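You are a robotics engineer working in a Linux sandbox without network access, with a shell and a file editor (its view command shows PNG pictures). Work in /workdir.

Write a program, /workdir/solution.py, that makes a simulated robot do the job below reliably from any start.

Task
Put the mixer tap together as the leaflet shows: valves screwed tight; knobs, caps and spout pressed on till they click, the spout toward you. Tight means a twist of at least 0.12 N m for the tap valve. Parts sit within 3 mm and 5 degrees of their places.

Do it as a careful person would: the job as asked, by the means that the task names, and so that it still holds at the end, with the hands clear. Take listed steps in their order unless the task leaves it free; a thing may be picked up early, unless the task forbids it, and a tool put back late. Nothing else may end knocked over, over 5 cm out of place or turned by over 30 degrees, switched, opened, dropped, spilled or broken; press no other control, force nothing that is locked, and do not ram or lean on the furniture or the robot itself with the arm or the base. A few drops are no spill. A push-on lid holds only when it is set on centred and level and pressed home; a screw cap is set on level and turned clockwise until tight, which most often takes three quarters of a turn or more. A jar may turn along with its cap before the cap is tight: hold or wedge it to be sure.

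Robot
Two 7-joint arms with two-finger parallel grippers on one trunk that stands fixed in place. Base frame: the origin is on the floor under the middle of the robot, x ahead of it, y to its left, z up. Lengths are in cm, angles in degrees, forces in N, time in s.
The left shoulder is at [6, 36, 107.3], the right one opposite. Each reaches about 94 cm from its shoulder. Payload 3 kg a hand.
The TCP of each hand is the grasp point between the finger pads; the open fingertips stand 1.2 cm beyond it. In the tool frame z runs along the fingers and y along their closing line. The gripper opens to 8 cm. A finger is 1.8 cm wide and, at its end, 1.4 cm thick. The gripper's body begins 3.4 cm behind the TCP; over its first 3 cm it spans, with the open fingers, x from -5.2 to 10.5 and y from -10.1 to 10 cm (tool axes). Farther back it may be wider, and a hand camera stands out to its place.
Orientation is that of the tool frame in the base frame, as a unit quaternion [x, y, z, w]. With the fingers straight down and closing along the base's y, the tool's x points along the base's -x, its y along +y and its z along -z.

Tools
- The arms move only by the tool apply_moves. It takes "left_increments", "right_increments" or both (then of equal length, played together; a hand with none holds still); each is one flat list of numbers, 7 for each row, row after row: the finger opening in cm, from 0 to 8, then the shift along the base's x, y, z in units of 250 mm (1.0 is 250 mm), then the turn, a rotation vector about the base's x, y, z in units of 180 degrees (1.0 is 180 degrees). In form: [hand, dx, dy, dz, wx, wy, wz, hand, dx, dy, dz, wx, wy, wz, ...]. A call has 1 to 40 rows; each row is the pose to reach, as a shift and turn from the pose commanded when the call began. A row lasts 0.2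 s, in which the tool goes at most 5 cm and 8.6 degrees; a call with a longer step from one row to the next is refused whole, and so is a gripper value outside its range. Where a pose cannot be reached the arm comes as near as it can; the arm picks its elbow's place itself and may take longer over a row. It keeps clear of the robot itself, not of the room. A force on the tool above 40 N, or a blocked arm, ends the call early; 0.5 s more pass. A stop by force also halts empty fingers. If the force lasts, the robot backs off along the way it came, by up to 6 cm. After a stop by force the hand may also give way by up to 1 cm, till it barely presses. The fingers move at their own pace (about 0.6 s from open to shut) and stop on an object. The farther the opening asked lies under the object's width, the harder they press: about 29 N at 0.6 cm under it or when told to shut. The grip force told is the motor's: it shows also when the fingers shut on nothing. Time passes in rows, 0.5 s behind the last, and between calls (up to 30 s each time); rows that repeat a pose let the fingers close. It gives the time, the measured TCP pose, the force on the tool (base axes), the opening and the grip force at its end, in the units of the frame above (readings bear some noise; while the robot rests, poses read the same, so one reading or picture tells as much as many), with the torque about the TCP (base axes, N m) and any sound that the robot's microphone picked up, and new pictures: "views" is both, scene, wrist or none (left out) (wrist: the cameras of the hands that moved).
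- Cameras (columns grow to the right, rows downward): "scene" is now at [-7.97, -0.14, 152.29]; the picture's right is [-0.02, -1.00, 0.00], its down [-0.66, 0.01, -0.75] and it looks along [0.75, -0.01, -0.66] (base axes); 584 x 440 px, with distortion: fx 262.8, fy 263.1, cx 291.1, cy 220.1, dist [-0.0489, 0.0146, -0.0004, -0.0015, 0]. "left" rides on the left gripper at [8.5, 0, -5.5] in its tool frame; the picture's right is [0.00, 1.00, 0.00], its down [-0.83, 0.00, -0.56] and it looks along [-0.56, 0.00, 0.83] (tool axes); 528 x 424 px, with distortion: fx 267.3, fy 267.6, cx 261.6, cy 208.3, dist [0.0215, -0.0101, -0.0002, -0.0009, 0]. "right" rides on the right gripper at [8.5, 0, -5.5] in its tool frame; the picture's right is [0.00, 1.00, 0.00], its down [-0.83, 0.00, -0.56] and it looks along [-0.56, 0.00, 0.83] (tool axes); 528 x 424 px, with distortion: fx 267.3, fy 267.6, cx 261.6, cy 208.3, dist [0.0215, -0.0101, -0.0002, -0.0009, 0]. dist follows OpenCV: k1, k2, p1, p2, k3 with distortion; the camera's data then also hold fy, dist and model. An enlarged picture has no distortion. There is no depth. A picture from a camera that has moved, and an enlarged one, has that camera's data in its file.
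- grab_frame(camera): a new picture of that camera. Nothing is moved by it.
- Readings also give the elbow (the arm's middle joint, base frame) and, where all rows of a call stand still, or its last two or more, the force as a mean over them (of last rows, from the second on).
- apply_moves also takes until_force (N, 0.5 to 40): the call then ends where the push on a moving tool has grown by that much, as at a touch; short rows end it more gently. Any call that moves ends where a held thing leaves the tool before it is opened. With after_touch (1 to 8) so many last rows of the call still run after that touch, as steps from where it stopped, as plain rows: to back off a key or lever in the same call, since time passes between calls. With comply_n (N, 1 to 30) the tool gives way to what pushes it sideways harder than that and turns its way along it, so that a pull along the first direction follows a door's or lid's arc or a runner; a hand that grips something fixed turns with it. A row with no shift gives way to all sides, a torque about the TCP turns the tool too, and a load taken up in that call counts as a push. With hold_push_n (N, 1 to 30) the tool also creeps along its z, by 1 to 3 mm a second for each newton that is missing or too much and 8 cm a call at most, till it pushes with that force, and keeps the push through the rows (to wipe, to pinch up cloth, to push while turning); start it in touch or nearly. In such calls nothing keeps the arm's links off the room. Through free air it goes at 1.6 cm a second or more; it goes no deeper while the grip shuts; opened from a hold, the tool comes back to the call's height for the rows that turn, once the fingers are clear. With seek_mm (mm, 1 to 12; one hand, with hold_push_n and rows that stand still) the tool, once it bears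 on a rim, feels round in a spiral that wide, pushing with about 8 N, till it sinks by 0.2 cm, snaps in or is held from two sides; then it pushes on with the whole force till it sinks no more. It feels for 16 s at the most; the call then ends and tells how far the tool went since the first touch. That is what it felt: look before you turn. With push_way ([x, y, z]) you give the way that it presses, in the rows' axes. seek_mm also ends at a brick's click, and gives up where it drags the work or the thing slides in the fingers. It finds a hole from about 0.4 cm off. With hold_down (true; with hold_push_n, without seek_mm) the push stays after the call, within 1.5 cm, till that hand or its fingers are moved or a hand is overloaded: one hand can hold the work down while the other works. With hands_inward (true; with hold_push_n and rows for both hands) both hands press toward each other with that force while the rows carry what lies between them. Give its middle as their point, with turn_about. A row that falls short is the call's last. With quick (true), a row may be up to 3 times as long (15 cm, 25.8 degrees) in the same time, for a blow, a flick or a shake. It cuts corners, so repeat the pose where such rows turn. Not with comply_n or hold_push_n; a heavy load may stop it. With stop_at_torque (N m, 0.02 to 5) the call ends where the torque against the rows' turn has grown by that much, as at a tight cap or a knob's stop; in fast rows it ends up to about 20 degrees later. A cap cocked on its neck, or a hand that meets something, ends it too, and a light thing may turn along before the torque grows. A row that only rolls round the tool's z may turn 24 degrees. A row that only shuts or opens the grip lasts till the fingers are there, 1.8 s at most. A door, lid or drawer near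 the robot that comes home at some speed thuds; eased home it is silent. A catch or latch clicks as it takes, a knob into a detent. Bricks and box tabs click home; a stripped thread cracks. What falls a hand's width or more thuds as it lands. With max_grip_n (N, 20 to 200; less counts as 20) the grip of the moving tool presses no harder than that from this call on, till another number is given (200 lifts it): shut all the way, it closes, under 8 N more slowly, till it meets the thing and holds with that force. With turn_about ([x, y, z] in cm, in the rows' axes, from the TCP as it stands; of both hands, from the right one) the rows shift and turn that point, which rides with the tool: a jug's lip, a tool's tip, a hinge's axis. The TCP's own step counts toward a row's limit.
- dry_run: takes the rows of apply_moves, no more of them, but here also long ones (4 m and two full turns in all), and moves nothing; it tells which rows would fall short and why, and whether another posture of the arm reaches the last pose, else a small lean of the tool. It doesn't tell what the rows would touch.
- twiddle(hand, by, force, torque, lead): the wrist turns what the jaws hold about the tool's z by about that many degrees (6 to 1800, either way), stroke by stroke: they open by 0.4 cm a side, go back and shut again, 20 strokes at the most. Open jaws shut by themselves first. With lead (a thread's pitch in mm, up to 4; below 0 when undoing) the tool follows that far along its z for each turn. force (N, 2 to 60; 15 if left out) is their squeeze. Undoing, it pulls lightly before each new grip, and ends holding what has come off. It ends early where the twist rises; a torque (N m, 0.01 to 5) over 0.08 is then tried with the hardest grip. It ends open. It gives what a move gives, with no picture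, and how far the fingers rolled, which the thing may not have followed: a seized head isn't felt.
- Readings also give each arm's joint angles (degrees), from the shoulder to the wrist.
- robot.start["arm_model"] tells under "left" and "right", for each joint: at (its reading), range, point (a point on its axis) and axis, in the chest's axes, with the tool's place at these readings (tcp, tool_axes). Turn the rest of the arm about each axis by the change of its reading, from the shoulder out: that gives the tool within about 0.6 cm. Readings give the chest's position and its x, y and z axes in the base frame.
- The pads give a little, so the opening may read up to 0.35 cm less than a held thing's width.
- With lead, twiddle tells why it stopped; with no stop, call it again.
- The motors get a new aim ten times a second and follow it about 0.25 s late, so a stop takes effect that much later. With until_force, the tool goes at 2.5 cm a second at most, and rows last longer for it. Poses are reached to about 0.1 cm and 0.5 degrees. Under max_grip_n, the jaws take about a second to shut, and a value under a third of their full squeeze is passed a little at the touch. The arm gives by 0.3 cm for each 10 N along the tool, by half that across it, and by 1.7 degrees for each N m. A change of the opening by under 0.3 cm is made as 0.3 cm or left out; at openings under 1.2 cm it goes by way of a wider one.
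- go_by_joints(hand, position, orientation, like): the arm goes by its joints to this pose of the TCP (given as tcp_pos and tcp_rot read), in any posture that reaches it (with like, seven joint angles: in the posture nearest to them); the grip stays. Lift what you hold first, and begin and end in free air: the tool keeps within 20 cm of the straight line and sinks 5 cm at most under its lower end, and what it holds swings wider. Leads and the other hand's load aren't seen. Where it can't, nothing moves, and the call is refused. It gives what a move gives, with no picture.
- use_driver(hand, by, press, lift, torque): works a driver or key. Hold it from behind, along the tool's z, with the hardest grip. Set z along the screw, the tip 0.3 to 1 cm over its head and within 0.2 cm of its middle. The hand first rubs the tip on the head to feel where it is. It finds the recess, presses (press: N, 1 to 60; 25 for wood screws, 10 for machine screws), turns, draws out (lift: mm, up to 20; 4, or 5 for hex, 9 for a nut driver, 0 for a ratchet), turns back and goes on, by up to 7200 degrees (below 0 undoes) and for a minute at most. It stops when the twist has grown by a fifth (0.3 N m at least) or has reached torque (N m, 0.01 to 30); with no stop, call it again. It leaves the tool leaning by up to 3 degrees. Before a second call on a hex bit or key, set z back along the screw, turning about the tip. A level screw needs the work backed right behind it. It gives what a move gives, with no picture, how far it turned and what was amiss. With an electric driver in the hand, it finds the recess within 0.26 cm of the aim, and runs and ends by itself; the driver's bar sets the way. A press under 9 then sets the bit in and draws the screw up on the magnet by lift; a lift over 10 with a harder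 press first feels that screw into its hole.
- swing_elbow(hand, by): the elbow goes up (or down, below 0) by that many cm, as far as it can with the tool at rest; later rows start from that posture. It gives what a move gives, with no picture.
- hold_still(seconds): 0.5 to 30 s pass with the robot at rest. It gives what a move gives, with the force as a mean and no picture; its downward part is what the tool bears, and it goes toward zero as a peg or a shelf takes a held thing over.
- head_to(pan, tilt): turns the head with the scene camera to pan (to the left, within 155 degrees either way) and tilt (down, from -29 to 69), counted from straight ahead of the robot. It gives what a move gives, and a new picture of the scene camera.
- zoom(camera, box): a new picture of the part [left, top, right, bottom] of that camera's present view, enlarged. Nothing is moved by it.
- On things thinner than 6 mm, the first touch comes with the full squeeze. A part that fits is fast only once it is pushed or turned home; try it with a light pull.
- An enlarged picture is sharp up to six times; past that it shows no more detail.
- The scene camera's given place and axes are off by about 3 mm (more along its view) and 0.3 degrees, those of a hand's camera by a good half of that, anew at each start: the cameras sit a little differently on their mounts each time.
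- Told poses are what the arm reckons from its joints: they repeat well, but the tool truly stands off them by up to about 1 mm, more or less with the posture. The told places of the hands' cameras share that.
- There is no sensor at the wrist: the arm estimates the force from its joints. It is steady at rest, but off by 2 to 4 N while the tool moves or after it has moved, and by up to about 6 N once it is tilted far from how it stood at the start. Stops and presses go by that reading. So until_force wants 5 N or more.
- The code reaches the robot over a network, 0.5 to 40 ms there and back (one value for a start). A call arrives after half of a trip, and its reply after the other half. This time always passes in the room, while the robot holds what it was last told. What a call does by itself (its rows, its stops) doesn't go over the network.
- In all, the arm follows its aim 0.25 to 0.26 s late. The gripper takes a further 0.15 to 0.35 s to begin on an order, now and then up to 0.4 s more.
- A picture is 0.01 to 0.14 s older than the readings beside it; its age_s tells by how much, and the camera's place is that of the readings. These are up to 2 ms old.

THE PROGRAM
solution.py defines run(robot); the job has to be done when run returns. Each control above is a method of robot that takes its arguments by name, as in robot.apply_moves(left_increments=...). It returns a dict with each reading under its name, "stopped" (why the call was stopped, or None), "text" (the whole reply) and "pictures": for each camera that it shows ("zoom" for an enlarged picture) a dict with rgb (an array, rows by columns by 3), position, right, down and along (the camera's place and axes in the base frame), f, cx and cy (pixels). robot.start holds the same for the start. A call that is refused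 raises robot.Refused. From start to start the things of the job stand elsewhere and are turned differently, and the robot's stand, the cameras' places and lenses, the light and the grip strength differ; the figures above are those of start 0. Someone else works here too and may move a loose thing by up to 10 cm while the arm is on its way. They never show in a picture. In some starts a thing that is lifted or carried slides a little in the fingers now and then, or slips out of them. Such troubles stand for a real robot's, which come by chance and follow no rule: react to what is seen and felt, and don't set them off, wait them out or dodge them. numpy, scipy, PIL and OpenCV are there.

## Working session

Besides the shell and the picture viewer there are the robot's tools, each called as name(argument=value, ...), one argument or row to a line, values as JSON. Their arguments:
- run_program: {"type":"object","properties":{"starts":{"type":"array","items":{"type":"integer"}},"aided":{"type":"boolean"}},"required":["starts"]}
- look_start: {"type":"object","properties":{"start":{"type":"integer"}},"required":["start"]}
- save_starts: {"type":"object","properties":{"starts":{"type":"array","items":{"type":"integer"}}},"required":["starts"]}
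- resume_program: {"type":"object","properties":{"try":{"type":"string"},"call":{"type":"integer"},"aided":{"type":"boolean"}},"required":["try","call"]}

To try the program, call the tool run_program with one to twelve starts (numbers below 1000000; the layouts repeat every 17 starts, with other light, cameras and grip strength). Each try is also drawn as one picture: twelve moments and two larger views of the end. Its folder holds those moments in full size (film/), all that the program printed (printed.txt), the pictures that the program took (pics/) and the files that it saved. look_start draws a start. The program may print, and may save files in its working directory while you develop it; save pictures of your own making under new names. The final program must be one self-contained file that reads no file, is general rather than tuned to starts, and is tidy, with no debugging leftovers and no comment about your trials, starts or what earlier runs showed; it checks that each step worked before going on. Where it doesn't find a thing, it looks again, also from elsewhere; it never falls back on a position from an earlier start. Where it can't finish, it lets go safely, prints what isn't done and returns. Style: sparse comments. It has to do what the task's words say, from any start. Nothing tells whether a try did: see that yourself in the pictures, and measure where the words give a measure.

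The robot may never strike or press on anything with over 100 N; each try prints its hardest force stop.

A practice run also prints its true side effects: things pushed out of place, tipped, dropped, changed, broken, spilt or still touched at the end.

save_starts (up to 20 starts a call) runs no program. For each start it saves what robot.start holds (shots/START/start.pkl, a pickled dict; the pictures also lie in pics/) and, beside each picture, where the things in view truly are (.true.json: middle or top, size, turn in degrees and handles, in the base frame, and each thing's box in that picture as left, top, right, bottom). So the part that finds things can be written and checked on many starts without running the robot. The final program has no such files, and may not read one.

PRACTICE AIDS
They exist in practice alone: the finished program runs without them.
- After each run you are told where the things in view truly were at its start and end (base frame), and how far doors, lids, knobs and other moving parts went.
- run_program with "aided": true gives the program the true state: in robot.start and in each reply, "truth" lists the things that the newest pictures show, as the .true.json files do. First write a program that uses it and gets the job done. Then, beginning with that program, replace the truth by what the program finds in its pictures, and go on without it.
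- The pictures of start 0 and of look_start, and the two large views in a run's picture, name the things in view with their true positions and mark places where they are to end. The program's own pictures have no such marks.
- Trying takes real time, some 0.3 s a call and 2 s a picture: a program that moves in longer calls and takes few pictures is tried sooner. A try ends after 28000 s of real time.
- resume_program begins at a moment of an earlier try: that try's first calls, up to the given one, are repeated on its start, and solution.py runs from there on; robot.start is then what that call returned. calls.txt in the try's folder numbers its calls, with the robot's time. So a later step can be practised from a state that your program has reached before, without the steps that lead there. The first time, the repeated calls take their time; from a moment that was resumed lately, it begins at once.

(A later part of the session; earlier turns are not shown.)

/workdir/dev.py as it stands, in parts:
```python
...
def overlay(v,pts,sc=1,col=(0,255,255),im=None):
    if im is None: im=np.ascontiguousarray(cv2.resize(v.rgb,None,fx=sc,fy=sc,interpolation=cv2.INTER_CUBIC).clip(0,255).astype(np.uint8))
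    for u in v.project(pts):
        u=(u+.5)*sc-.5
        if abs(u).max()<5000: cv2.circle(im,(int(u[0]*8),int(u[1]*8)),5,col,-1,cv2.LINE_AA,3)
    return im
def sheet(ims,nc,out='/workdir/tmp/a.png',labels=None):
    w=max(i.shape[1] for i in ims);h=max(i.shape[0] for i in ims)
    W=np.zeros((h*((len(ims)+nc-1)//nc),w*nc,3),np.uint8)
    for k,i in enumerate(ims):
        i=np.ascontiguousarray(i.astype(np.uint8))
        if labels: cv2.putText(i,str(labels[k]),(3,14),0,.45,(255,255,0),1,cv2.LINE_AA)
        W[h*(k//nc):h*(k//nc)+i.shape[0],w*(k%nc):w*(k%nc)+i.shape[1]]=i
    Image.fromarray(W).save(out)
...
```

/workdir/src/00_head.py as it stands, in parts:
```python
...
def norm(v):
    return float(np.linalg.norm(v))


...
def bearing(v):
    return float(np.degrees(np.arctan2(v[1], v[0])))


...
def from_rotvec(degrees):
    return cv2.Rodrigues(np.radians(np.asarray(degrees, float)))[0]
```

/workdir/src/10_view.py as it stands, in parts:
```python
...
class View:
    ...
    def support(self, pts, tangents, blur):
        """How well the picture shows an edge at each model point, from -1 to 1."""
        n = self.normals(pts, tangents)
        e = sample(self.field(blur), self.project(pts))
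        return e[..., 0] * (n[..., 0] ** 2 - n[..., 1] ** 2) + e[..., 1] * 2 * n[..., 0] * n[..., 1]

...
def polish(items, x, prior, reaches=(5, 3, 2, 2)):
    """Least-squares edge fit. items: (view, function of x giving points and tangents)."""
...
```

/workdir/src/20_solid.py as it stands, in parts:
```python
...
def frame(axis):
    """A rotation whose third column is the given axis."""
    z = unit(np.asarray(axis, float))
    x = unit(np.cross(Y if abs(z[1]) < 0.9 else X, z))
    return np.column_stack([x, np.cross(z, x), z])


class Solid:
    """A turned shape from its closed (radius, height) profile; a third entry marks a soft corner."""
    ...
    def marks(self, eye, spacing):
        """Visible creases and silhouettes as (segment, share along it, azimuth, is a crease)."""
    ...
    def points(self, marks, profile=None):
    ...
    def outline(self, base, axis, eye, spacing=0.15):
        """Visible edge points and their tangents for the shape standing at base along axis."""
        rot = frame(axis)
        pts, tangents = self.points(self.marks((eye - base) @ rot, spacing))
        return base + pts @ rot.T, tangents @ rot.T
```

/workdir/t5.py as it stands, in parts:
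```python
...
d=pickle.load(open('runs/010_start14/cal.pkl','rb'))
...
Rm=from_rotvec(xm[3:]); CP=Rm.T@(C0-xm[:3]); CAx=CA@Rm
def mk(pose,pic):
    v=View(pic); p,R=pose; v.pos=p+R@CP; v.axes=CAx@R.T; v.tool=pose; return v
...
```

```bash
cd /workdir && cat dev.py t4.py t5.py; cat solution.py; ls runs
```

```text
import glob,pickle,json,sys,time
for _f in sorted(glob.glob('/workdir/src/*.py')): exec(compile(open(_f).read(),_f,'exec'))
from PIL import Image
np.set_printoptions(precision=3,suppress=True,linewidth=170)
def overlay(v,pts,sc=1,col=(0,255,255),im=None):
    if im is None: im=np.ascontiguousarray(cv2.resize(v.rgb,None,fx=sc,fy=sc,interpolation=cv2.INTER_CUBIC).clip(0,255).astype(np.uint8))
    for u in v.project(pts):
        u=(u+.5)*sc-.5
        if abs(u).max()<5000: cv2.circle(im,(int(u[0]*8),int(u[1]*8)),5,col,-1,cv2.LINE_AA,3)
    return im
def sheet(ims,nc,out='/workdir/tmp/a.png',labels=None):
    w=max(i.shape[1] for i in ims);h=max(i.shape[0] for i in ims)
    W=np.zeros((h*((len(ims)+nc-1)//nc),w*nc,3),np.uint8)
    for k,i in enumerate(ims):
        i=np.ascontiguousarray(i.astype(np.uint8))
        if labels: cv2.putText(i,str(labels[k]),(3,14),0,.45,(255,255,0),1,cv2.LINE_AA)
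        W[h*(k//nc):h*(k//nc)+i.shape[0],w*(k%nc):w*(k%nc)+i.shape[1]]=i
    Image.fromarray(W).save(out)
def loadpic(f):
    d=json.load(open(f[:-4]+'.json')); d['rgb']=np.array(Image.open(f).convert('RGB')); return d
from dev import *
CA=unit(np.array([[0,1,0],[-.827,0,-.562],[-.562,0,.827]])); C0=np.array([8.5,0,-5.5])
d=pickle.load(open('runs/010_start14/cal.pkl','rb'))
def seg(a,b,n=12):
    a=np.array(a,float);b=np.array(b,float);t=np.linspace(0,1,n)[:,None]
    return a+(b-a)*t,np.tile(unit(b-a),(n,1))
def pads(g,G):
    w,zb,t1,zt,t3,zb2=G
    L=[]
    for s in (-1,1):
        y=lambda a:s*(g/2+a)
        L+=[seg([w,y(t1),zb+.1],[w,y(t1),.6]),seg([-w,y(.1),zb],[-w,y(.7),zb]),seg([w,y(.1),zb2],[w,y(.8),zb2]),seg([.75,y(.1),zt],[.75,y(1.1),zt]),seg([w,y(t3),zb+.1],[w,y(t3),.6])]
    return np.concatenate([l[0] for l in L]),np.concatenate([l[1] for l in L])
def moved(g,G,x):
    P,T=pads(g,G); R=from_rotvec(x[3:6])
    return P@R.T+x[:3],T@R.T
G=np.array((.87,-.6,.85,.975,1.32,-.6))
vs=[]
for h,(p,R),g,pic in d['fing']:
    v=View(pic); v.pos=C0; v.axes=CA; vs.append((v,g)); print(g)
D=np.array(list(itertools.product(*[np.arange(-.5,.51,.04)]*3)))
sc=0
for v,g in vs:
    P,T=pads(g,G); P=P[::3];T=T[::3]; sc=sc+v.support(P+D[:,None],T,5).sum(1)
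x=np.r_[D[np.argmax(sc)],0,0,0,G]
x=polish([(v,lambda y,g=g:moved(g,y[6:],y)) for v,g in vs],x,[1,1,1,.2,.01,.2,.001,1,1,1,1,1],(12,8,5,3,3,2))
print(x)
sheet([overlay(v,moved(g,x[6:],x)[0]) for v,g in vs]+[t[2]['rgb'] for t in (d['tap'][0],d['tap'][7],d['tap'][18])],3)
from dev import *
CA=unit(np.array([[0,1,0],[-.827,0,-.562],[-.562,0,.827]])); C0=np.array([8.5,0,-5.5])
d=pickle.load(open('runs/010_start14/cal.pkl','rb'))
xm=np.array([ 0.091,-0.017,0.011,-0.114,0,0.132])
Rm=from_rotvec(xm[3:]); CP=Rm.T@(C0-xm[:3]); CAx=CA@Rm
def mk(pose,pic):
    v=View(pic); p,R=pose; v.pos=p+R@CP; v.axes=CAx@R.T; v.tool=pose; return v
def coarse(v,S,base,axis,rng=.8,step=.04,blur=3,zr=0):
    P,T=S.outline(base,axis,v.pos,.25)
    D=np.array(list(itertools.product(np.arange(-rng,rng+.01,step),np.arange(-rng,rng+.01,step),np.arange(-zr,zr+.01,step*2))))
    sc=v.support(P+D[:,None],T,blur).mean(1); k=np.argmax(sc); return base+D[k],sc[k]
def geofit(S,obs,ties,reaches=(8,6,4,3,3,2),free_z=True,axis=Z,pp=.05):
    # obs: list of (view, base); ties: profile builder from params
    f,g0=ties; g=np.array(g0,float); bases=[b.copy() for v,b in obs]
    for reach in reaches:
        S=Solid(*f(g)); M=[S.marks((v.pos-b)@frame(axis),.08) for (v,_),b in zip(obs,bases)]
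        n=len(g); Rr=frame(axis)
        def model(y,k):
            P,T=S.points(M[k],np.array([p[:2] for p in f(y[:n])],float)); return P@Rr.T+np.r_[y[n+1+2*k:n+3+2*k],y[n]],T@Rr.T
        x=np.r_[g,bases[0][2],np.concatenate([b[:2] for b in bases])]
        x=polish([(v,lambda y,k=k:model(y,k)) for k,(v,_) in enumerate(obs)],x,[pp]*n+[.2 if free_z else 1e-4]+[1]*(2*len(obs)),(reach,))
        g=x[:n]; bases=[np.r_[x[n+1+2*k:n+3+2*k],x[n]] for k in range(len(obs))]
    return g,bases,Solid(*f(g))
if __name__=='__main__':
    def seat(g):
        rp,c,ro,hl,rt,ri,ci,dep,hb=g
        return [(0,-hb),(rp,-hb),(rp,-c),(rp-c,0),(ro,0),(ro,hl),(rt,hl),(ri,hl-ci),(ri,-dep),(0,-dep)]
    ims=[]
    for k,g0,z in ((0,(1.6,.08,1.12,.3,1.05,.95,.1,1.3,1.6),81.1),(2,(1.6,.08,1.12,.3,1.05,.95,.1,1.3,1.6),81.1),(1,(1.5,.08,1.12,.3,1.05,.97,.1,3,4),83.6)):
        S=Solid(*seat(g0)); obs=[]
        for P,pose,pic in d['tap'][6*k:6*k+6]:
            v=mk(pose,pic); b,sc=coarse(v,S,np.r_[P[:2],z],Z); obs.append((v,b)); print(b,sc,pose[0])
        g,B,S=geofit(S,obs,(seat,g0)); print(g); print(np.array(B))
        ims+=[overlay(v,S.outline(b,Z,v.pos,.1)[0]) for (v,_),b in list(zip(obs,B))[:2]]
    sheet(ims,3)
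import sys; sys.path.insert(0,'/workdir')
from lib0 import *
def run(robot):
    b=Bot(robot); h='left'
    out={'fing':[],'tap':[],'parts':[]}
    b.move('right',[38,-55,112],rz(-35)@DOWN)
    C=np.array([64,20.3,0]); e=np.array([.7071,.7071,0])
    b.move(h,C+[0,0,100],DOWN,hold=2)
    for g in (8,5,2):
        b.move(h,g=g,hold=6); p,R=b.pose(h)
        for s in (-1,1):
            out['fing'].append((h,b.pose(h),b.last[h+'_opening'],b.zoom_at(h,p+R@[0.1,s*(g/2+.6),0.15],1.8)['pictures']['zoom']))
    b.move(h,g=8)
    for P,z in ((C-7.5*e+[0,0,81.4],89),(C+[0,0,83.9],89),(C+7.5*e+[0,0,81.4],95)):
        for yaw in (0,90,180,90,0,-90):
            b.move(h,[P[0],P[1],z],rz(yaw)@DOWN,hold=2)
            if len(out['tap'])%6 in (0,1,2) and yaw!=-90 and not (out['tap'] and out['tap'][-1][0] is P and len([1 for o in out['tap'] if o[0] is P])>=3) or yaw==-90:
                pass
            out['tap'].append((P,b.pose(h),b.zoom_at(h,P,3)['pictures']['zoom']))
    for yaw in (-45,45,135):
        b.move(h,C+[0,0,100],rz(yaw)@DOWN,hold=2)
        out['tap'].append((C,b.pose(h),b.zoom_at(h,C+[0,0,79],13)['pictures']['zoom']))
    for t in robot.start['truth']:
        P=np.array(t['centre'])
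        if P[0]>66 or 'spout' in t['name'] and 'neck' in t['name'] or P[1]<-1: continue
        b.move(h,b.pose(h)[0]*[1,1,0]+[0,0,96])
        for yaw,z in ((90,84),(-45,88)):
            b.move(h,[P[0],P[1],96],rz(yaw)@DOWN)
            b.move(h,[P[0],P[1],z+2],hold=2)
            out['parts'].append((t,b.pose(h),b.zoom_at(h,P,4)['pictures']['zoom']))
            b.move(h,[P[0],P[1],96])
    pickle.dump(out,open('cal.pkl','wb'))
002_start0
003_start0
004_start0
005_start0
006_start0
007_start0
008_start0
008_start1
008_start2
008_start3
008_start4
008_start5
008_start6
008_start7
008_start8
009_start10
009_start11
009_start12
009_start13
009_start14
009_start15
009_start16
009_start9
010_start14
```

View /workdir/start0/pics/000_scene.png

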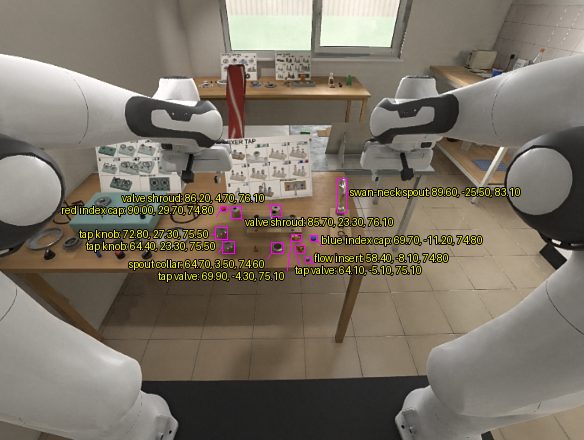

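```bash
cd /workdir && cat > t6.py <<'E'
from t5 import *
ims=[d['tap'][k][2]['rgb'] for k in (0,6,18,19)]
sheet(ims,2)
print([ (t['name'],t['centre']) for t,_,_ in d['parts'][::2]])
print(d['parts'][0][0])
s=pickle.load(open('sv/0.pkl','rb'))
for t in s['truth']: print(t)
E
python t6.py
```

```text
[('valve seal', [37.3, 5.2, 76.4]), ('valve seal', [40.8, 1.6, 76.4]), ('spout collar', [63.5, 6.2, 74.6]), ('flow insert', [42.4, 17.4, 74.8]), ('washer jumper', [51.7, 20.1, 75.4]), ('washer jumper', [49.7, 5.1, 75.4]), ('valve shroud', [36.5, 15.1, 76.1]), ('red index cap', [65.4, 43.0, 74.8]), ('tap valve', [55.2, 26.0, 75.1]), ('tap knob', [62.2, 35.2, 75.5])]
{'name': 'valve seal', 'centre': [37.3, 5.2, 76.4], 'size': [3.0, 3.0, 0.4], 'yaw': 135.0, 'tilt': 0, 'foot_top_z': [76.2, 76.6]}
{'name': 'valve seal', 'centre': [70.4, -23.0, 76.4], 'size': [3.0, 3.0, 0.4], 'yaw': 173.0, 'tilt': 0, 'foot_top_z': [76.2, 76.6]}
{'name': 'valve seal', 'centre': [75.4, -23.7, 76.4], 'size': [3.0, 3.0, 0.4], 'yaw': 173.0, 'tilt': 0, 'foot_top_z': [76.2, 76.6]}
{'name': 'spout ring', 'centre': [80.3, -24.3, 76.4], 'size': [3.0, 3.0, 0.4], 'yaw': 173.0, 'tilt': 0, 'foot_top_z': [76.2, 76.6]}
{'name': 'spout collar', 'centre': [64.7, 3.5, 74.6], 'size': [4.6, 4.6, 1.3], 'yaw': 126.0, 'tilt': 0, 'foot_top_z': [74.0, 75.3]}
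{'name': 'flow insert', 'centre': [58.4, -8.1, 74.8], 'size': [1.8, 1.8, 1.6], 'yaw': 17.0, 'tilt': 0, 'foot_top_z': [74.0, 75.6]}
{'name': 'washer jumper', 'centre': [63.8, 12.3, 75.4], 'size': [1.7, 1.7, 2.9], 'yaw': 37.0, 'tilt': 0, 'foot_top_z': [74.0, 76.9]}
{'name': 'valve shroud', 'centre': [85.7, 23.3, 76.1], 'size': [4.2, 4.2, 4.2], 'yaw': 55.0, 'tilt': 0, 'foot_top_z': [74.0, 78.2]}
{'name': 'washer jumper', 'centre': [81.6, -10.1, 75.4], 'size': [1.7, 1.7, 2.9], 'yaw': 25.0, 'tilt': 0, 'foot_top_z': [74.0, 76.9]}
{'name': 'valve shroud', 'centre': [86.2, 4.7, 76.1], 'size': [4.2, 4.2, 4.2], 'yaw': 147.0, 'tilt': 0, 'foot_top_z': [74.0, 78.2]}
{'name': 'tap valve', 'centre': [64.1, -5.1, 75.1], 'size': [3.0, 3.0, 4.5], 'yaw': 39.0, 'tilt': 108, 'foot_top_z': [72.9, 77.2]}
{'name': 'tap knob', 'centre': [72.8, 27.3, 75.5], 'size': [4.5, 4.5, 3.1], 'yaw': 81.0, 'tilt': 0, 'foot_top_z': [74.0, 77.1]}
{'name': 'red index cap', 'centre': [90.0, 29.7, 74.8], 'size': [2.6, 2.6, 1.5], 'yaw': 1.0, 'tilt': 0, 'foot_top_z': [74.0, 75.5]}
{'name': 'tap valve', 'centre': [69.9, -4.3, 75.1], 'size': [3.0, 3.0, 4.5], 'yaw': -83.0, 'tilt': 108, 'foot_top_z': [72.9, 77.2]}
{'name': 'tap knob', 'centre': [64.4, 23.3, 75.5], 'size': [4.5, 4.5, 3.1], 'yaw': -144.0, 'tilt': 0, 'foot_top_z': [74.0, 77.1]}
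{'name': 'blue index cap', 'centre': [69.7, -11.2, 74.8], 'size': [2.6, 2.6, 1.5], 'yaw': -70.0, 'tilt': 0, 'foot_top_z': [74.0, 75.5]}
{'name': 'swan-neck spout', 'centre': [89.6, -25.5, 83.1], 'size': [3.0, 11.6, 15.5], 'yaw': 83.0, 'tilt': 2, 'foot_top_z': [75.2, 91.0]}
```

View /workdir/tmp/a.png

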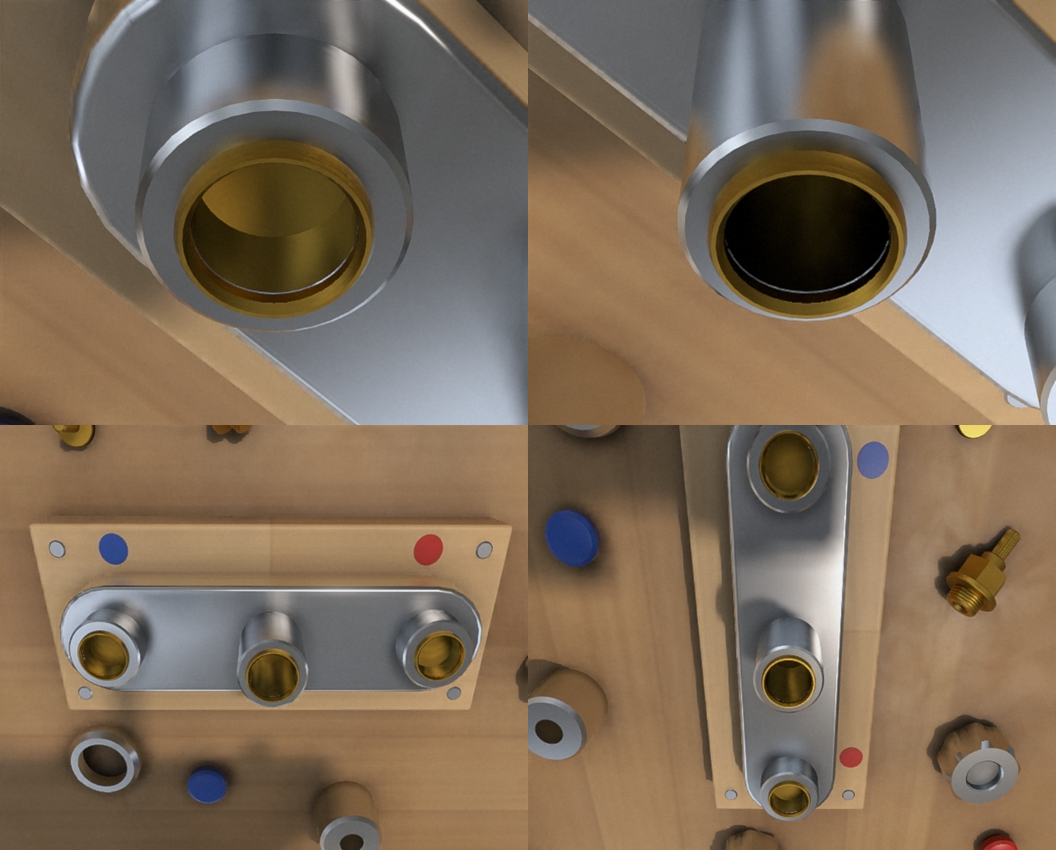

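```bash
cd /workdir && cat > t6.py <<'E'
from t5 import *
def seat(g):
    rp,c,ro,hl,rt,ri,ci=g
    return [(0,-1.7),(rp,-1.7,1),(rp,-c),(rp-c,0),(ro,0),(ro,hl),(rt,hl),(ri,hl-ci),(ri,-1.3,1),(0,-1.3)]
G=[np.array((1.62,.09,1.10,.3,1.045,.97,.1)),np.array((1.5,.09,1.10,.3,1.045,.97,.1))]
B=[]
for k,z in ((0,81.2),(1,83.7),(2,81.2)):
    S=Solid(*seat(G[k%2])); bs=[]
    for P,pose,pic in d['tap'][6*k:6*k+6]:
        print(k,pose[0],bearing(pose[1][:,0]))
    best=None
    D=np.array(list(itertools.product(np.arange(-.6,.61,.04),np.arange(-.6,.61,.04),np.arange(-.6,.61,.06))))
    sc=0
    for P,pose,pic in d['tap'][6*k:6*k+6]:
        v=mk(pose,pic); Pt,T=S.outline(np.r_[P[:2],z],Z,v.pos,.35); sc=sc+v.support(Pt+D[:,None],T,3).mean(1)
    B.append(np.r_[P[:2],z]+D[np.argmax(sc)]); print(B[-1],sc.max()/6)
x=np.r_[np.concatenate(B),G[0],G[1],np.zeros(6)]
V=[mk(pose,pic) for P,pose,pic in d['tap'][:18]]
for mp in (1e-4,.3):
  for reach in (6,4,3,3,2):
    items=[]
    for i,v in enumerate(V):
        k=i//6; S=Solid(*seat(x[9+7*(k%2):16+7*(k%2)])); M=S.marks((v.pos-x[3*k:3*k+3])@frame(Z),.1)
        def model(y,k=k,S=S,M=M,v=v):
            P,T=S.points(M,np.array([p[:2] for p in seat(y[9+7*(k%2):16+7*(k%2)])],float)); P=P@frame(Z).T+y[3*k:3*k+3]; T=T@frame(Z).T
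            p,R=v.tool; Rm=R@from_rotvec(y[26:29])@R.T
            return (P-p)@Rm.T+p+R@y[23:26],T@Rm.T
        items.append((v,model))
    x=polish(items,x,[1]*9+[.05]*14+[mp]*6,(reach,))
  print(x[:9].reshape(3,3),x[9:16],x[16:23],x[23:], norm(x[:3]-x[6:9]))
  for i,(v,m) in enumerate(items):
    y=polish([(v,lambda e:(m(x)[0]+[e[0],e[1],0],m(x)[1]))],[0,0],[1,1],(8,5,3,2)); print(i,y,(np.r_[y,0]@v.tool[1])[:2])
sheet([overlay(v,m(x)[0]) for v,m in [items[i] for i in (0,1,6,7,12,13)]],3)
E
python t6.py
```

```text
0 [58.64 14.98 89.01] 179.88540836457958
0 [58.75 15.06 89.  ] -89.83791837077695
0 [58.64 15.14 89.04] -37.81215712481972
0 [58.72 15.09 89.01] -90.08092618843538
0 [58.71 14.94 89.01] 179.88540836457958
0 [58.71 14.99 88.94] 90.16208098070415
[58.937 15.117 81.44 ] 0.4409112103984824
1 [63.97 20.31 89.07] -179.9997708175695
1 [64.04 20.3  88.94] -90.16213861770687
1 [64.01 20.32 88.94] -33.716511475762495
1 [64.01 20.24 89.08] -89.9190167413279
1 [63.95 20.33 89.01] 179.88609659599507
1 [64.05 20.36 88.99] 89.83808998543722
[64.36 20.46 83.88] 0.5032982436246658
2 [69.28 25.59 94.95] 180.0
2 [69.26 25.51 95.04] -90.0
2 [69.35 25.63 95.04] -31.32433180677118
2 [69.3  25.54 94.96] -90.16208098070415
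2 [69.26 25.66 95.03] -179.77081695834292
2 [69.27 25.61 94.98] 90.0
[69.703 25.843 81.38 ] 0.4478066497018805
[[58.926 15.11  81.473]
 [64.346 20.471 83.863]
 [69.717 25.826 81.442]] [1.591 0.084 1.103 0.308 1.045 0.958 0.157] [1.495 0.092 1.108 0.338 1.048 0.95  0.167] [ 0.     0.001  0.    -0.     0.    -0.   ] 15.207641883702733
0 [-0.024  0.007] [0.024 0.007]
1 [-0.024 -0.002] [0.002 0.024]
2 [-0.012 -0.016] [0.   0.02]
3 [0.015 0.023] [-0.023 -0.015]
4 [0.046 0.01 ] [-0.046  0.01 ]
5 [ 0.033 -0.019] [-0.019  0.033]
6 [0.008 0.01 ] [-0.008  0.01 ]
7 [ 0.005 -0.003] [ 0.003 -0.005]
8 [-0.002 -0.012] [0.005 0.012]
9 [-0.017  0.013] [-0.013  0.016]
10 [-0.005  0.007] [0.005 0.007]
11 [ 0.    -0.003] [-0.003  0.   ]
12 [-0.008 -0.001] [ 0.008 -0.001]
13 [0.015 0.026] [-0.026 -0.015]
14 [-0.003 -0.014] [0.005 0.013]
15 [0.018 0.046] [-0.046 -0.018]
16 [0.02  0.011] [-0.02   0.011]
17 [-0.043  0.005] [ 0.005 -0.043]
[[58.929 15.114 82.254]
 [64.328 20.483 84.515]
 [69.702 25.838 82.496]] [1.533 0.087 1.049 0.291 0.991 0.913 0.213] [1.442 0.088 1.082 0.334 1.014 0.916 0.164] [ 0.286  0.009  0.272 -0.033  0.237  3.382] 15.202421694773186
0 [-0.061  0.004] [0.061 0.004]
1 [-0.021 -0.011] [0.011 0.021]
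2 [-0.004 -0.001] [-0.002  0.003]
3 [0.016 0.015] [-0.015 -0.016]
4 [ 0.005 -0.002] [-0.005 -0.002]
5 [0.003 0.004] [0.004 0.003]
6 [0.01  0.002] [-0.01   0.002]
7 [ 0.013 -0.004] [ 0.004 -0.013]
8 [ 0.002 -0.004] [0.004 0.002]
9 [-0.015  0.015] [-0.015  0.015]
10 [-0.004  0.   ] [0.004 0.   ]
11 [-0.01   0.001] [ 0.001 -0.01 ]
12 [-0.029 -0.01 ] [ 0.029 -0.01 ]
13 [0.01  0.019] [-0.019 -0.01 ]
14 [ 0.    -0.007] [0.003 0.006]
15 [0.013 0.034] [-0.035 -0.013]
16 [-0.001  0.001] [0.001 0.001]
17 [-0.07   0.021] [ 0.021 -0.07 ]
```

View /workdir/tmp/a.png

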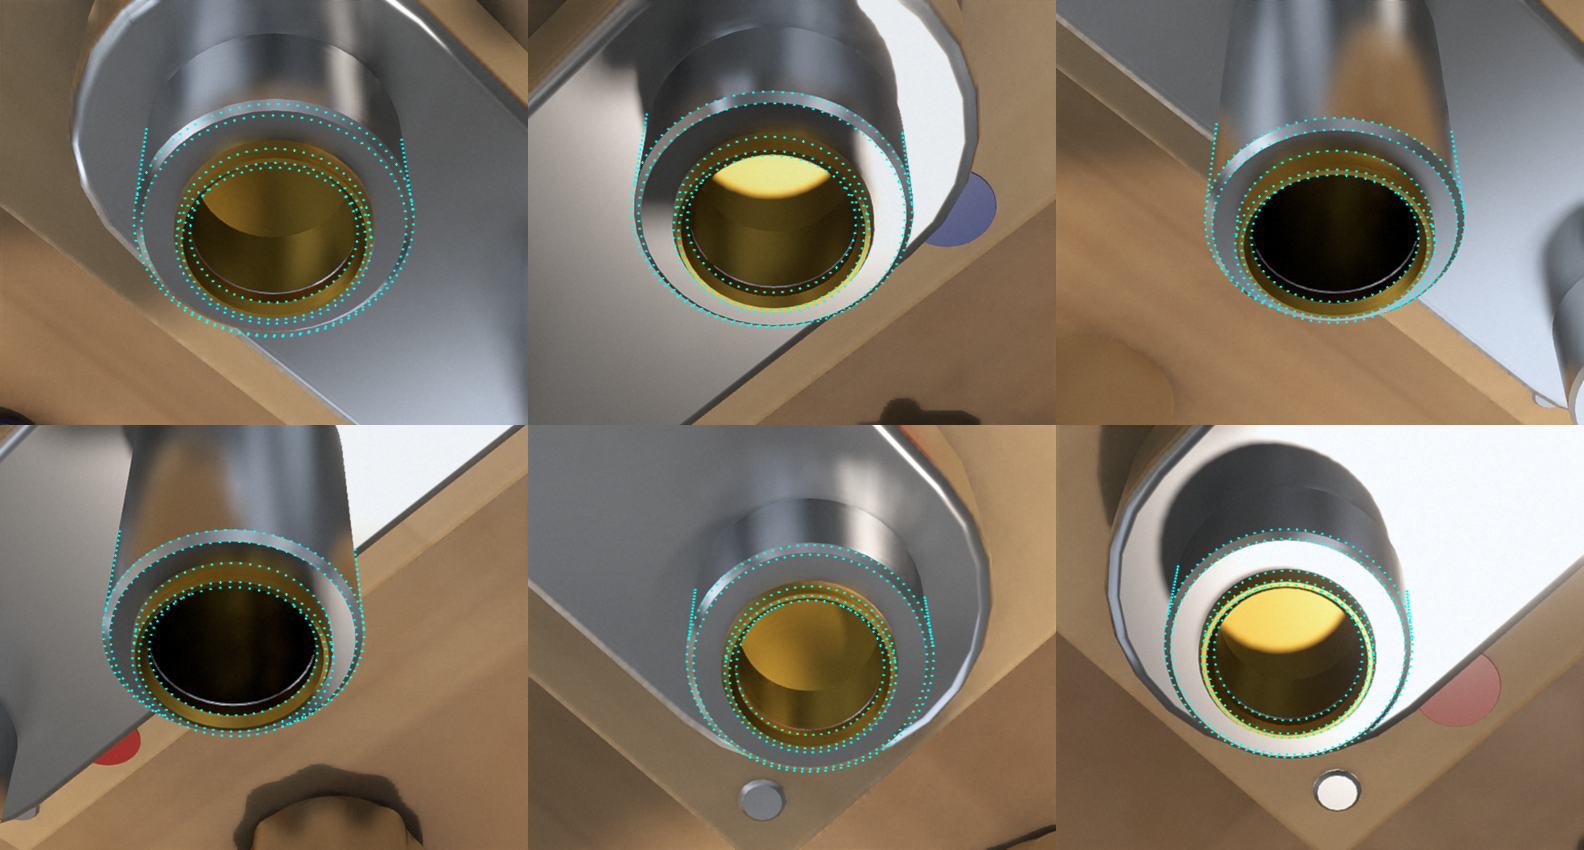

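```bash
cd /workdir
cat > t6.py <<'E'
from t5 import *
ims=[p[2]['rgb'][40:385,90:440] for p in d['parts']]
sheet(ims,5)
E
python t6.py
```

```text
(no output)
```

View /workdir/tmp/a.png

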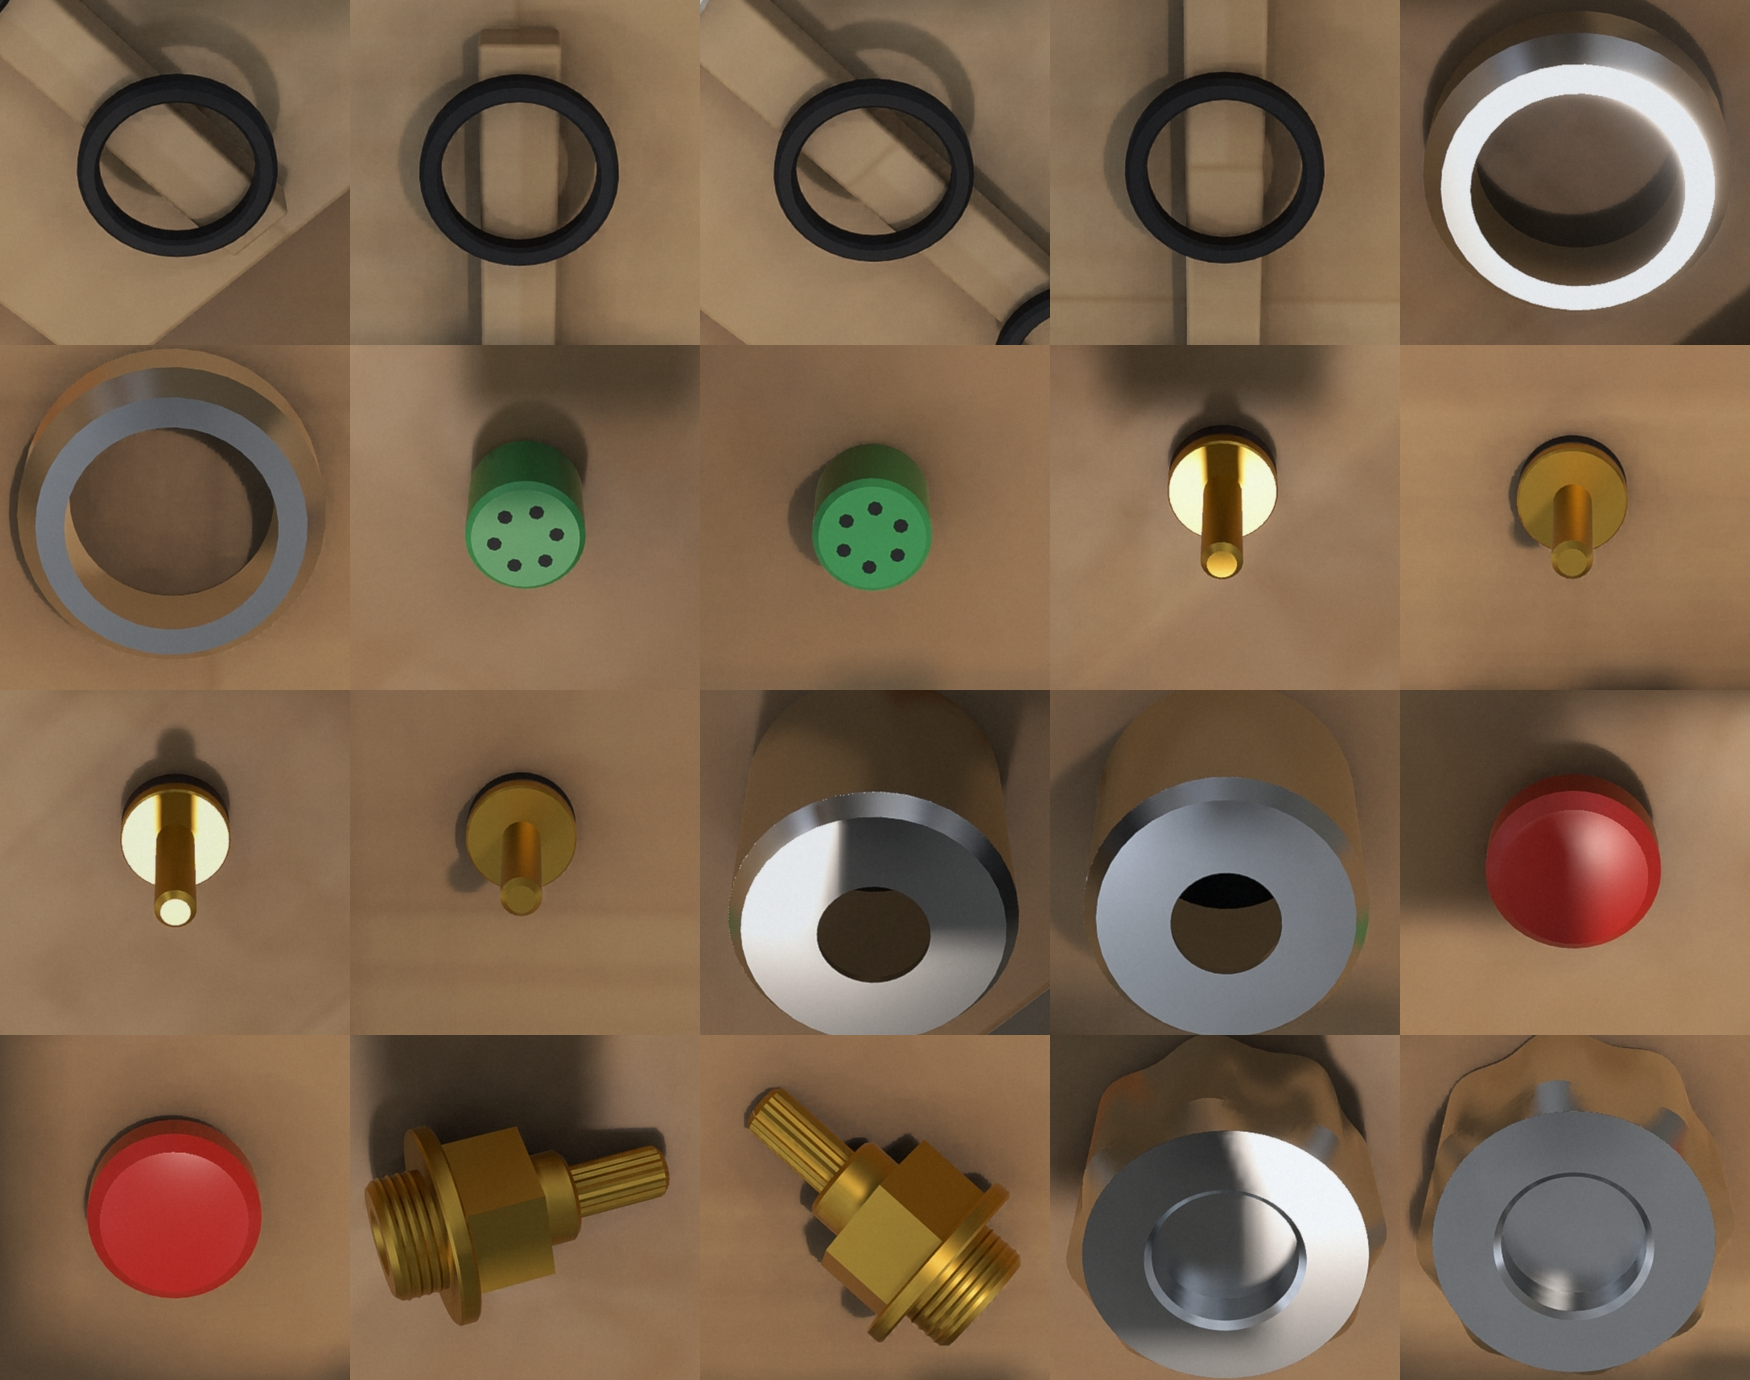

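```bash
cd /workdir && cat > t7.py <<'E'
from t5 import *
PR={
'valve seal':(lambda g:[(g[0],0),(g[1]-g[3],0),(g[1],g[3]),(g[1],g[2]-g[3]),(g[1]-g[3],g[2]),(g[0],g[2])],(1.17,1.5,.4,.08),76.2),
'spout collar':(lambda g:[(g[0],0),(g[1],0),(g[1],g[2]),(g[3],g[4]),(g[0],g[4])],(1.57,2.3,.6,1.95,1.3),74),
'flow insert':(lambda g:[(0,0),(g[0]-g[1],0),(g[0],g[1]),(g[0],g[2]-g[1]),(g[0]-g[1],g[2]),(0,g[2])],(.88,.1,1.6),74),
'washer jumper':(lambda g:[(0,0),(g[0],0),(g[0],g[1]),(g[0],g[2]),(g[3],g[2]),(g[3],g[4]-g[5]),(g[3]-g[5],g[4]),(0,g[4])],(.85,.3,.5,.28,2.9,.08),74),
'valve shroud':(lambda g:[(1.9,0,1),(g[0],0),(g[1],g[2]),(g[3],g[4]),(g[5],g[4]),(g[5],g[4]-.1,1),(1.8,4,1)],(2.1,2.05,3.9,1.85,4.2,.78),74),
'red index cap':(lambda g:[(0,0),(.95,0,1),(.95,g[0],1),(g[1],g[0]),(g[1],g[2]),(g[3],g[4]),(0,1.5)],(.6,1.3,1.2,1.1,1.45),74),
'tap knob':(lambda g:[(0,0),(2.0,0,1),(2.0,2.7,1),(g[0],g[1]),(g[2],g[1]),(g[3],g[1]-g[4]),(g[3],g[1]-g[5]),(0,g[1]-g[5])],(1.95,3.1,1.1,1.0,.1,.6),74),
}
ims=[]
for i in range(0,len(d['parts']),2):
    t=d['parts'][i][0]
    if t['name'] not in PR: continue
    f,g,z=PR[t['name']]; g=np.array(g,float)
    V=[mk(pose,pic) for _,pose,pic in d['parts'][i:i+2]]
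    b0=np.r_[t['centre'][:2],z]; S=Solid(*f(g))
    D=np.array(list(itertools.product(np.arange(-.4,.41,.03),np.arange(-.4,.41,.03),[0])))
    sc=0
    for v in V:
        P,T=S.outline(b0,Z,v.pos,.2); sc=sc+v.support(P+D[:,None],T,3).mean(1)
    x=np.r_[b0+D[np.argmax(sc)],g]
    for reach in (10,7,5,4,3,2):
        S=Solid(*f(x[3:])); items=[]
        for v in V:
            M=S.marks((v.pos-x[:3])@frame(Z),.1)
            def model(y,M=M,S=S):
                P,T=S.points(M,np.array([p[:2] for p in f(y[3:])],float)); return P@frame(Z).T+y[:3],T@frame(Z).T
            items.append((v,model))
        x=polish(items,x,[1,1,.02]+[.08]*len(g),(reach,))
    print(t['name'],x[:3]-b0,x[3:])
    ims+=[overlay(v,m(x)[0])[20:405,90:440] for v,m in items]
sheet(ims,6)
E
python t7.py
```

```text
valve seal [-0.05  -0.07   0.266] [ 1.139  1.512  0.124 -0.001]
valve seal [-0.005  0.015  0.269] [ 1.134  1.516  0.078 -0.001]
spout collar [-0.06   0.001  0.243] [1.561 2.301 0.571 1.991 1.195]
flow insert [-0.022 -0.039  0.085] [0.876 0.089 1.604]
washer jumper [ 0.024 -0.067  0.176] [ 0.844 -0.001  0.644  0.294  2.723 -0.004]
washer jumper [-0.028 -0.005  0.161] [0.844 0.005 0.594 0.29  2.826 0.077]
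valve shroud [ 0.01  -0.011  0.115] [2.104 1.982 3.828 1.792 4.172 0.764]
red index cap [ 0.015 -0.031  0.02 ] [0.689 1.293 1.284 1.135 1.603]
tap knob [-0.027  0.027  0.023] [1.994 3.16  1.134 1.032 0.106 0.696]
```

View /workdir/tmp/a.png

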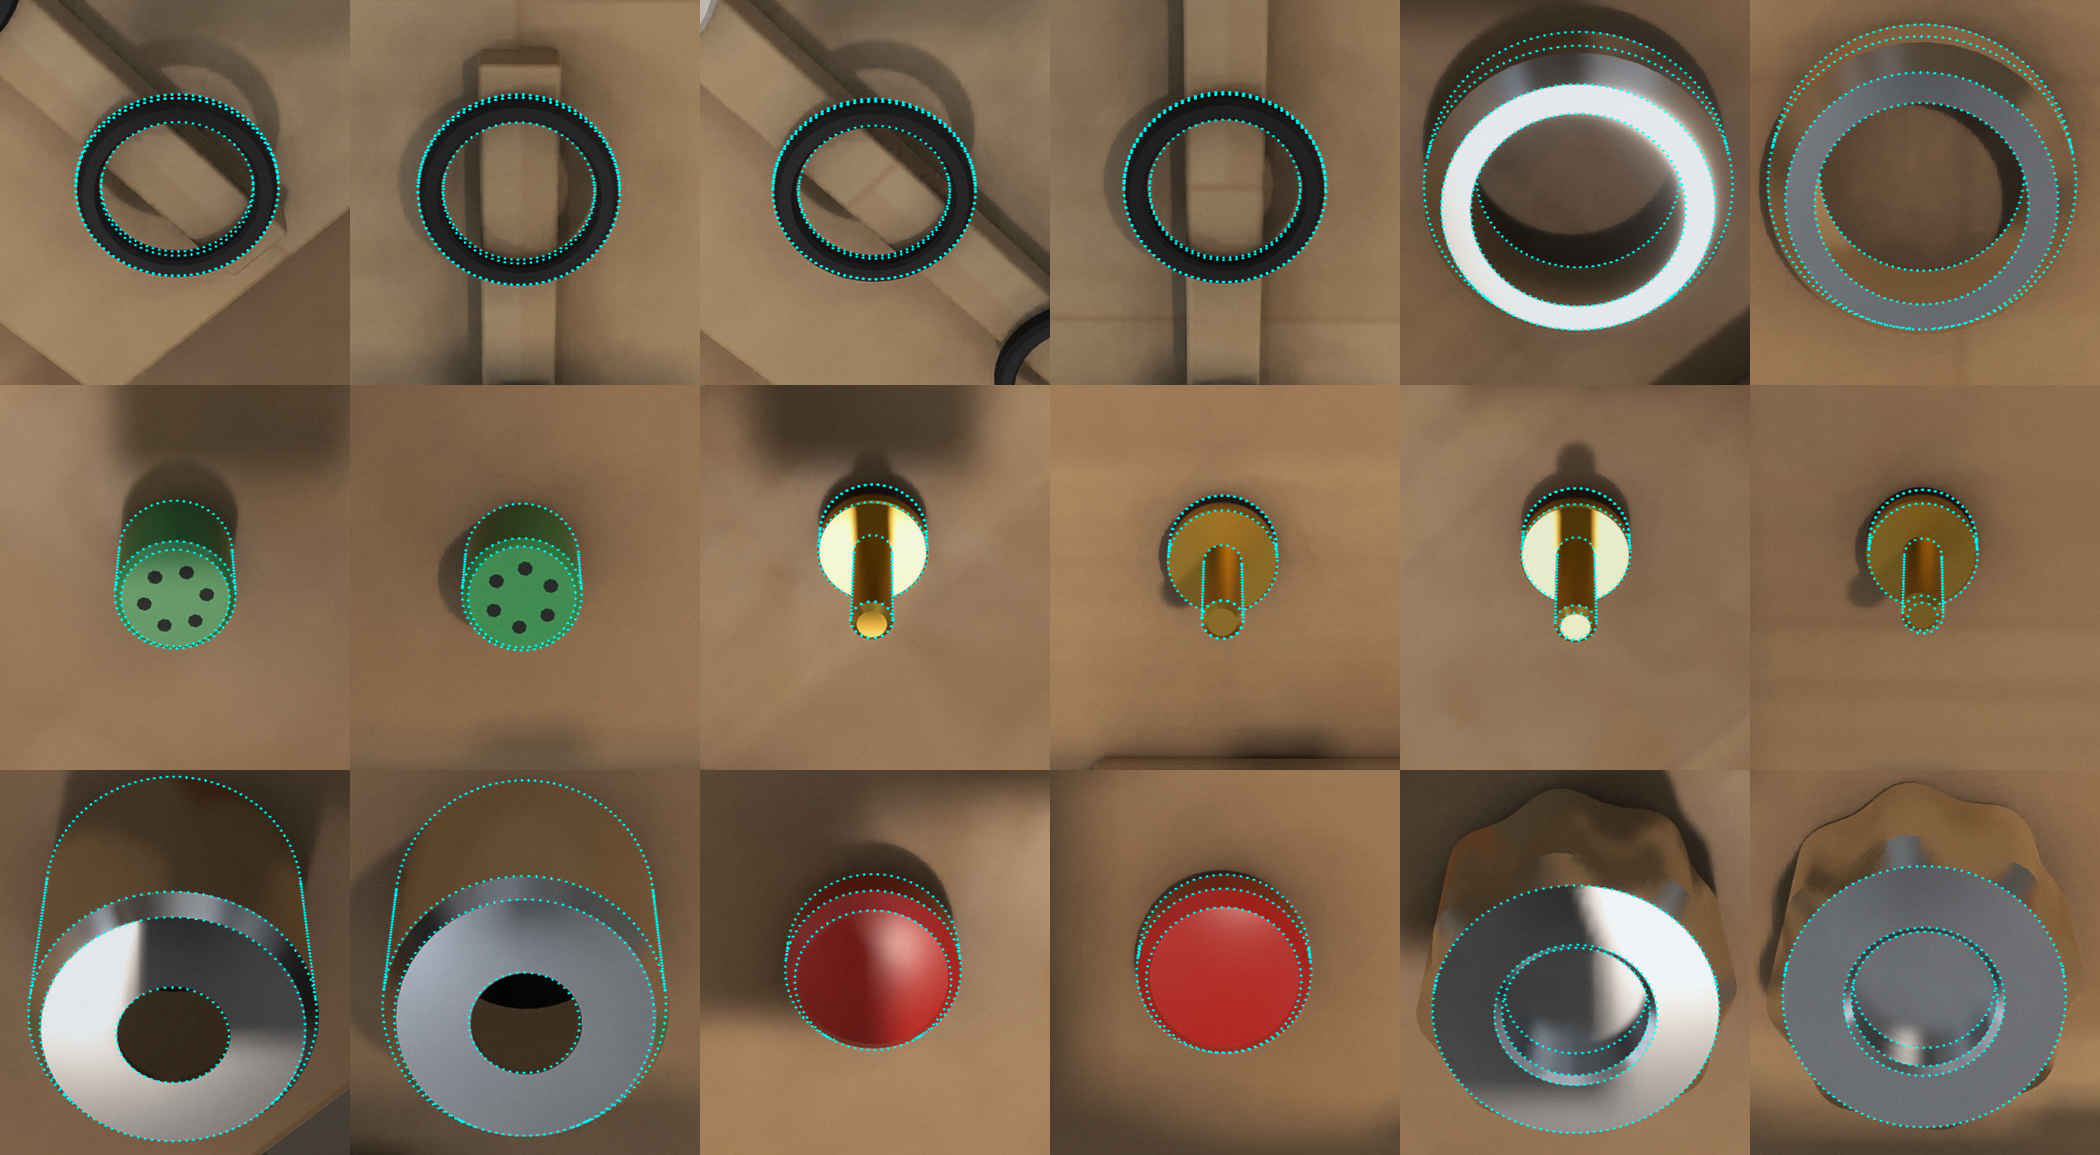

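```bash
cd /workdir
cat > t6.py <<'E'
from dev import *
c=pickle.load(open('runs/006_start0/close.pkl','rb'))
sheet([x[2]['rgb'] for x in c[2:14]],4)
for i,x in enumerate(c): print(i,x[0],x[1][0])
S=[np.array([6,36]),np.array([6,-36])]
for n in range(17):
    s=pickle.load(open(f'sv/{n}.pkl','rb'))
    T={(t['name'],tuple(t['centre'])):t for t in s['truth']}.values()
    o=[]
    for t in T:
        c_=np.array(t['centre'][:2]); dl,dr=[norm(c_-q) for q in S]
        if 'neck' in t['name']: o.insert(0,f"SPOUT {c_} yaw {t['yaw']} L{dl:.0f} R{dr:.0f}")
        elif min(dl,dr)>79: o.append(f"{t['name'].split()[-1]}:{min(dl,dr):.0f}")
    print(n,len(T),*o)
E
python t6.py
```

```text
0 right [ 69.83 -23.64  91.59]
1 right [ 66.47 -22.97  89.04]
2 right [ 73.58 -24.33  93.22]
3 right [ 77.05 -25.07  97.27]
4 right [ 76.83 -38.39  98.9 ]
5 right [ 75.33 -37.06  91.9 ]
6 left [71.67  5.03 92.91]
7 left [67.93 13.04 93.75]
8 left [68.    5.04 94.75]
9 left [67.85 -3.08 93.92]
10 left [ 61.99 -12.19 108.04]
11 left [ 61.99 -12.19 108.04]
12 left [ 61.99 -12.19 108.04]
13 left [ 61.98 -13.86 108.  ]
14 left [ 61.98 -13.86 108.  ]
0 16 SPOUT [ 89.6 -25.5] yaw 83.0 L104 R84 shroud:81 jumper:80 shroud:86 cap:84
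1 16 SPOUT [ 54.4 -14.7] yaw 40.0 L70 R53
2 16 SPOUT [ 83.3 -19.6] yaw 97.0 L95 R79 shroud:80 cap:87
3 16 SPOUT [ 37.2 -26.1] yaw 8.0 L69 R33 knob:87 cap:85
4 16 SPOUT [ 94.8 -27.4] yaw 81.0 L109 R89 ring:80 jumper:83 shroud:86
5 16 SPOUT [ 90.8 -22. ] yaw 75.0 L103 R86 insert:83 shroud:80 knob:81
6 16 SPOUT [ 89.6 -27. ] yaw 81.0 L105 R84 collar:80 shroud:87 cap:82
7 16 SPOUT [ 84.5 -25.8] yaw 76.0 L100 R79 jumper:86 cap:86
8 16 SPOUT [ 80.4 -34.5] yaw 89.0 L102 R74 shroud:87 knob:84 cap:87
9 16 SPOUT [ 91.1 -37.1] yaw 87.0 L112 R85 shroud:79 knob:86
10 16 SPOUT [ 60.6 -14.9] yaw 48.0 L75 R59 knob:86
11 16 SPOUT [ 81.1 -21.5] yaw 99.0 L95 R76 shroud:83 shroud:83 cap:87
12 16 SPOUT [ 87.9 -13.8] yaw 100.0 L96 R85 insert:88 shroud:83 valve:79
13 16 SPOUT [ 56.5 -12.6] yaw 54.0 L70 R56 shroud:82
14 16 SPOUT [50.9 -8.5] yaw 45.0 L63 R53
15 16 SPOUT [ 65.9 -20.8] yaw 51.0 L83 R62 jumper:86
16 16 SPOUT [ 92.1 -17.3] yaw 101.0 L101 R88 jumper:81 shroud:83
```

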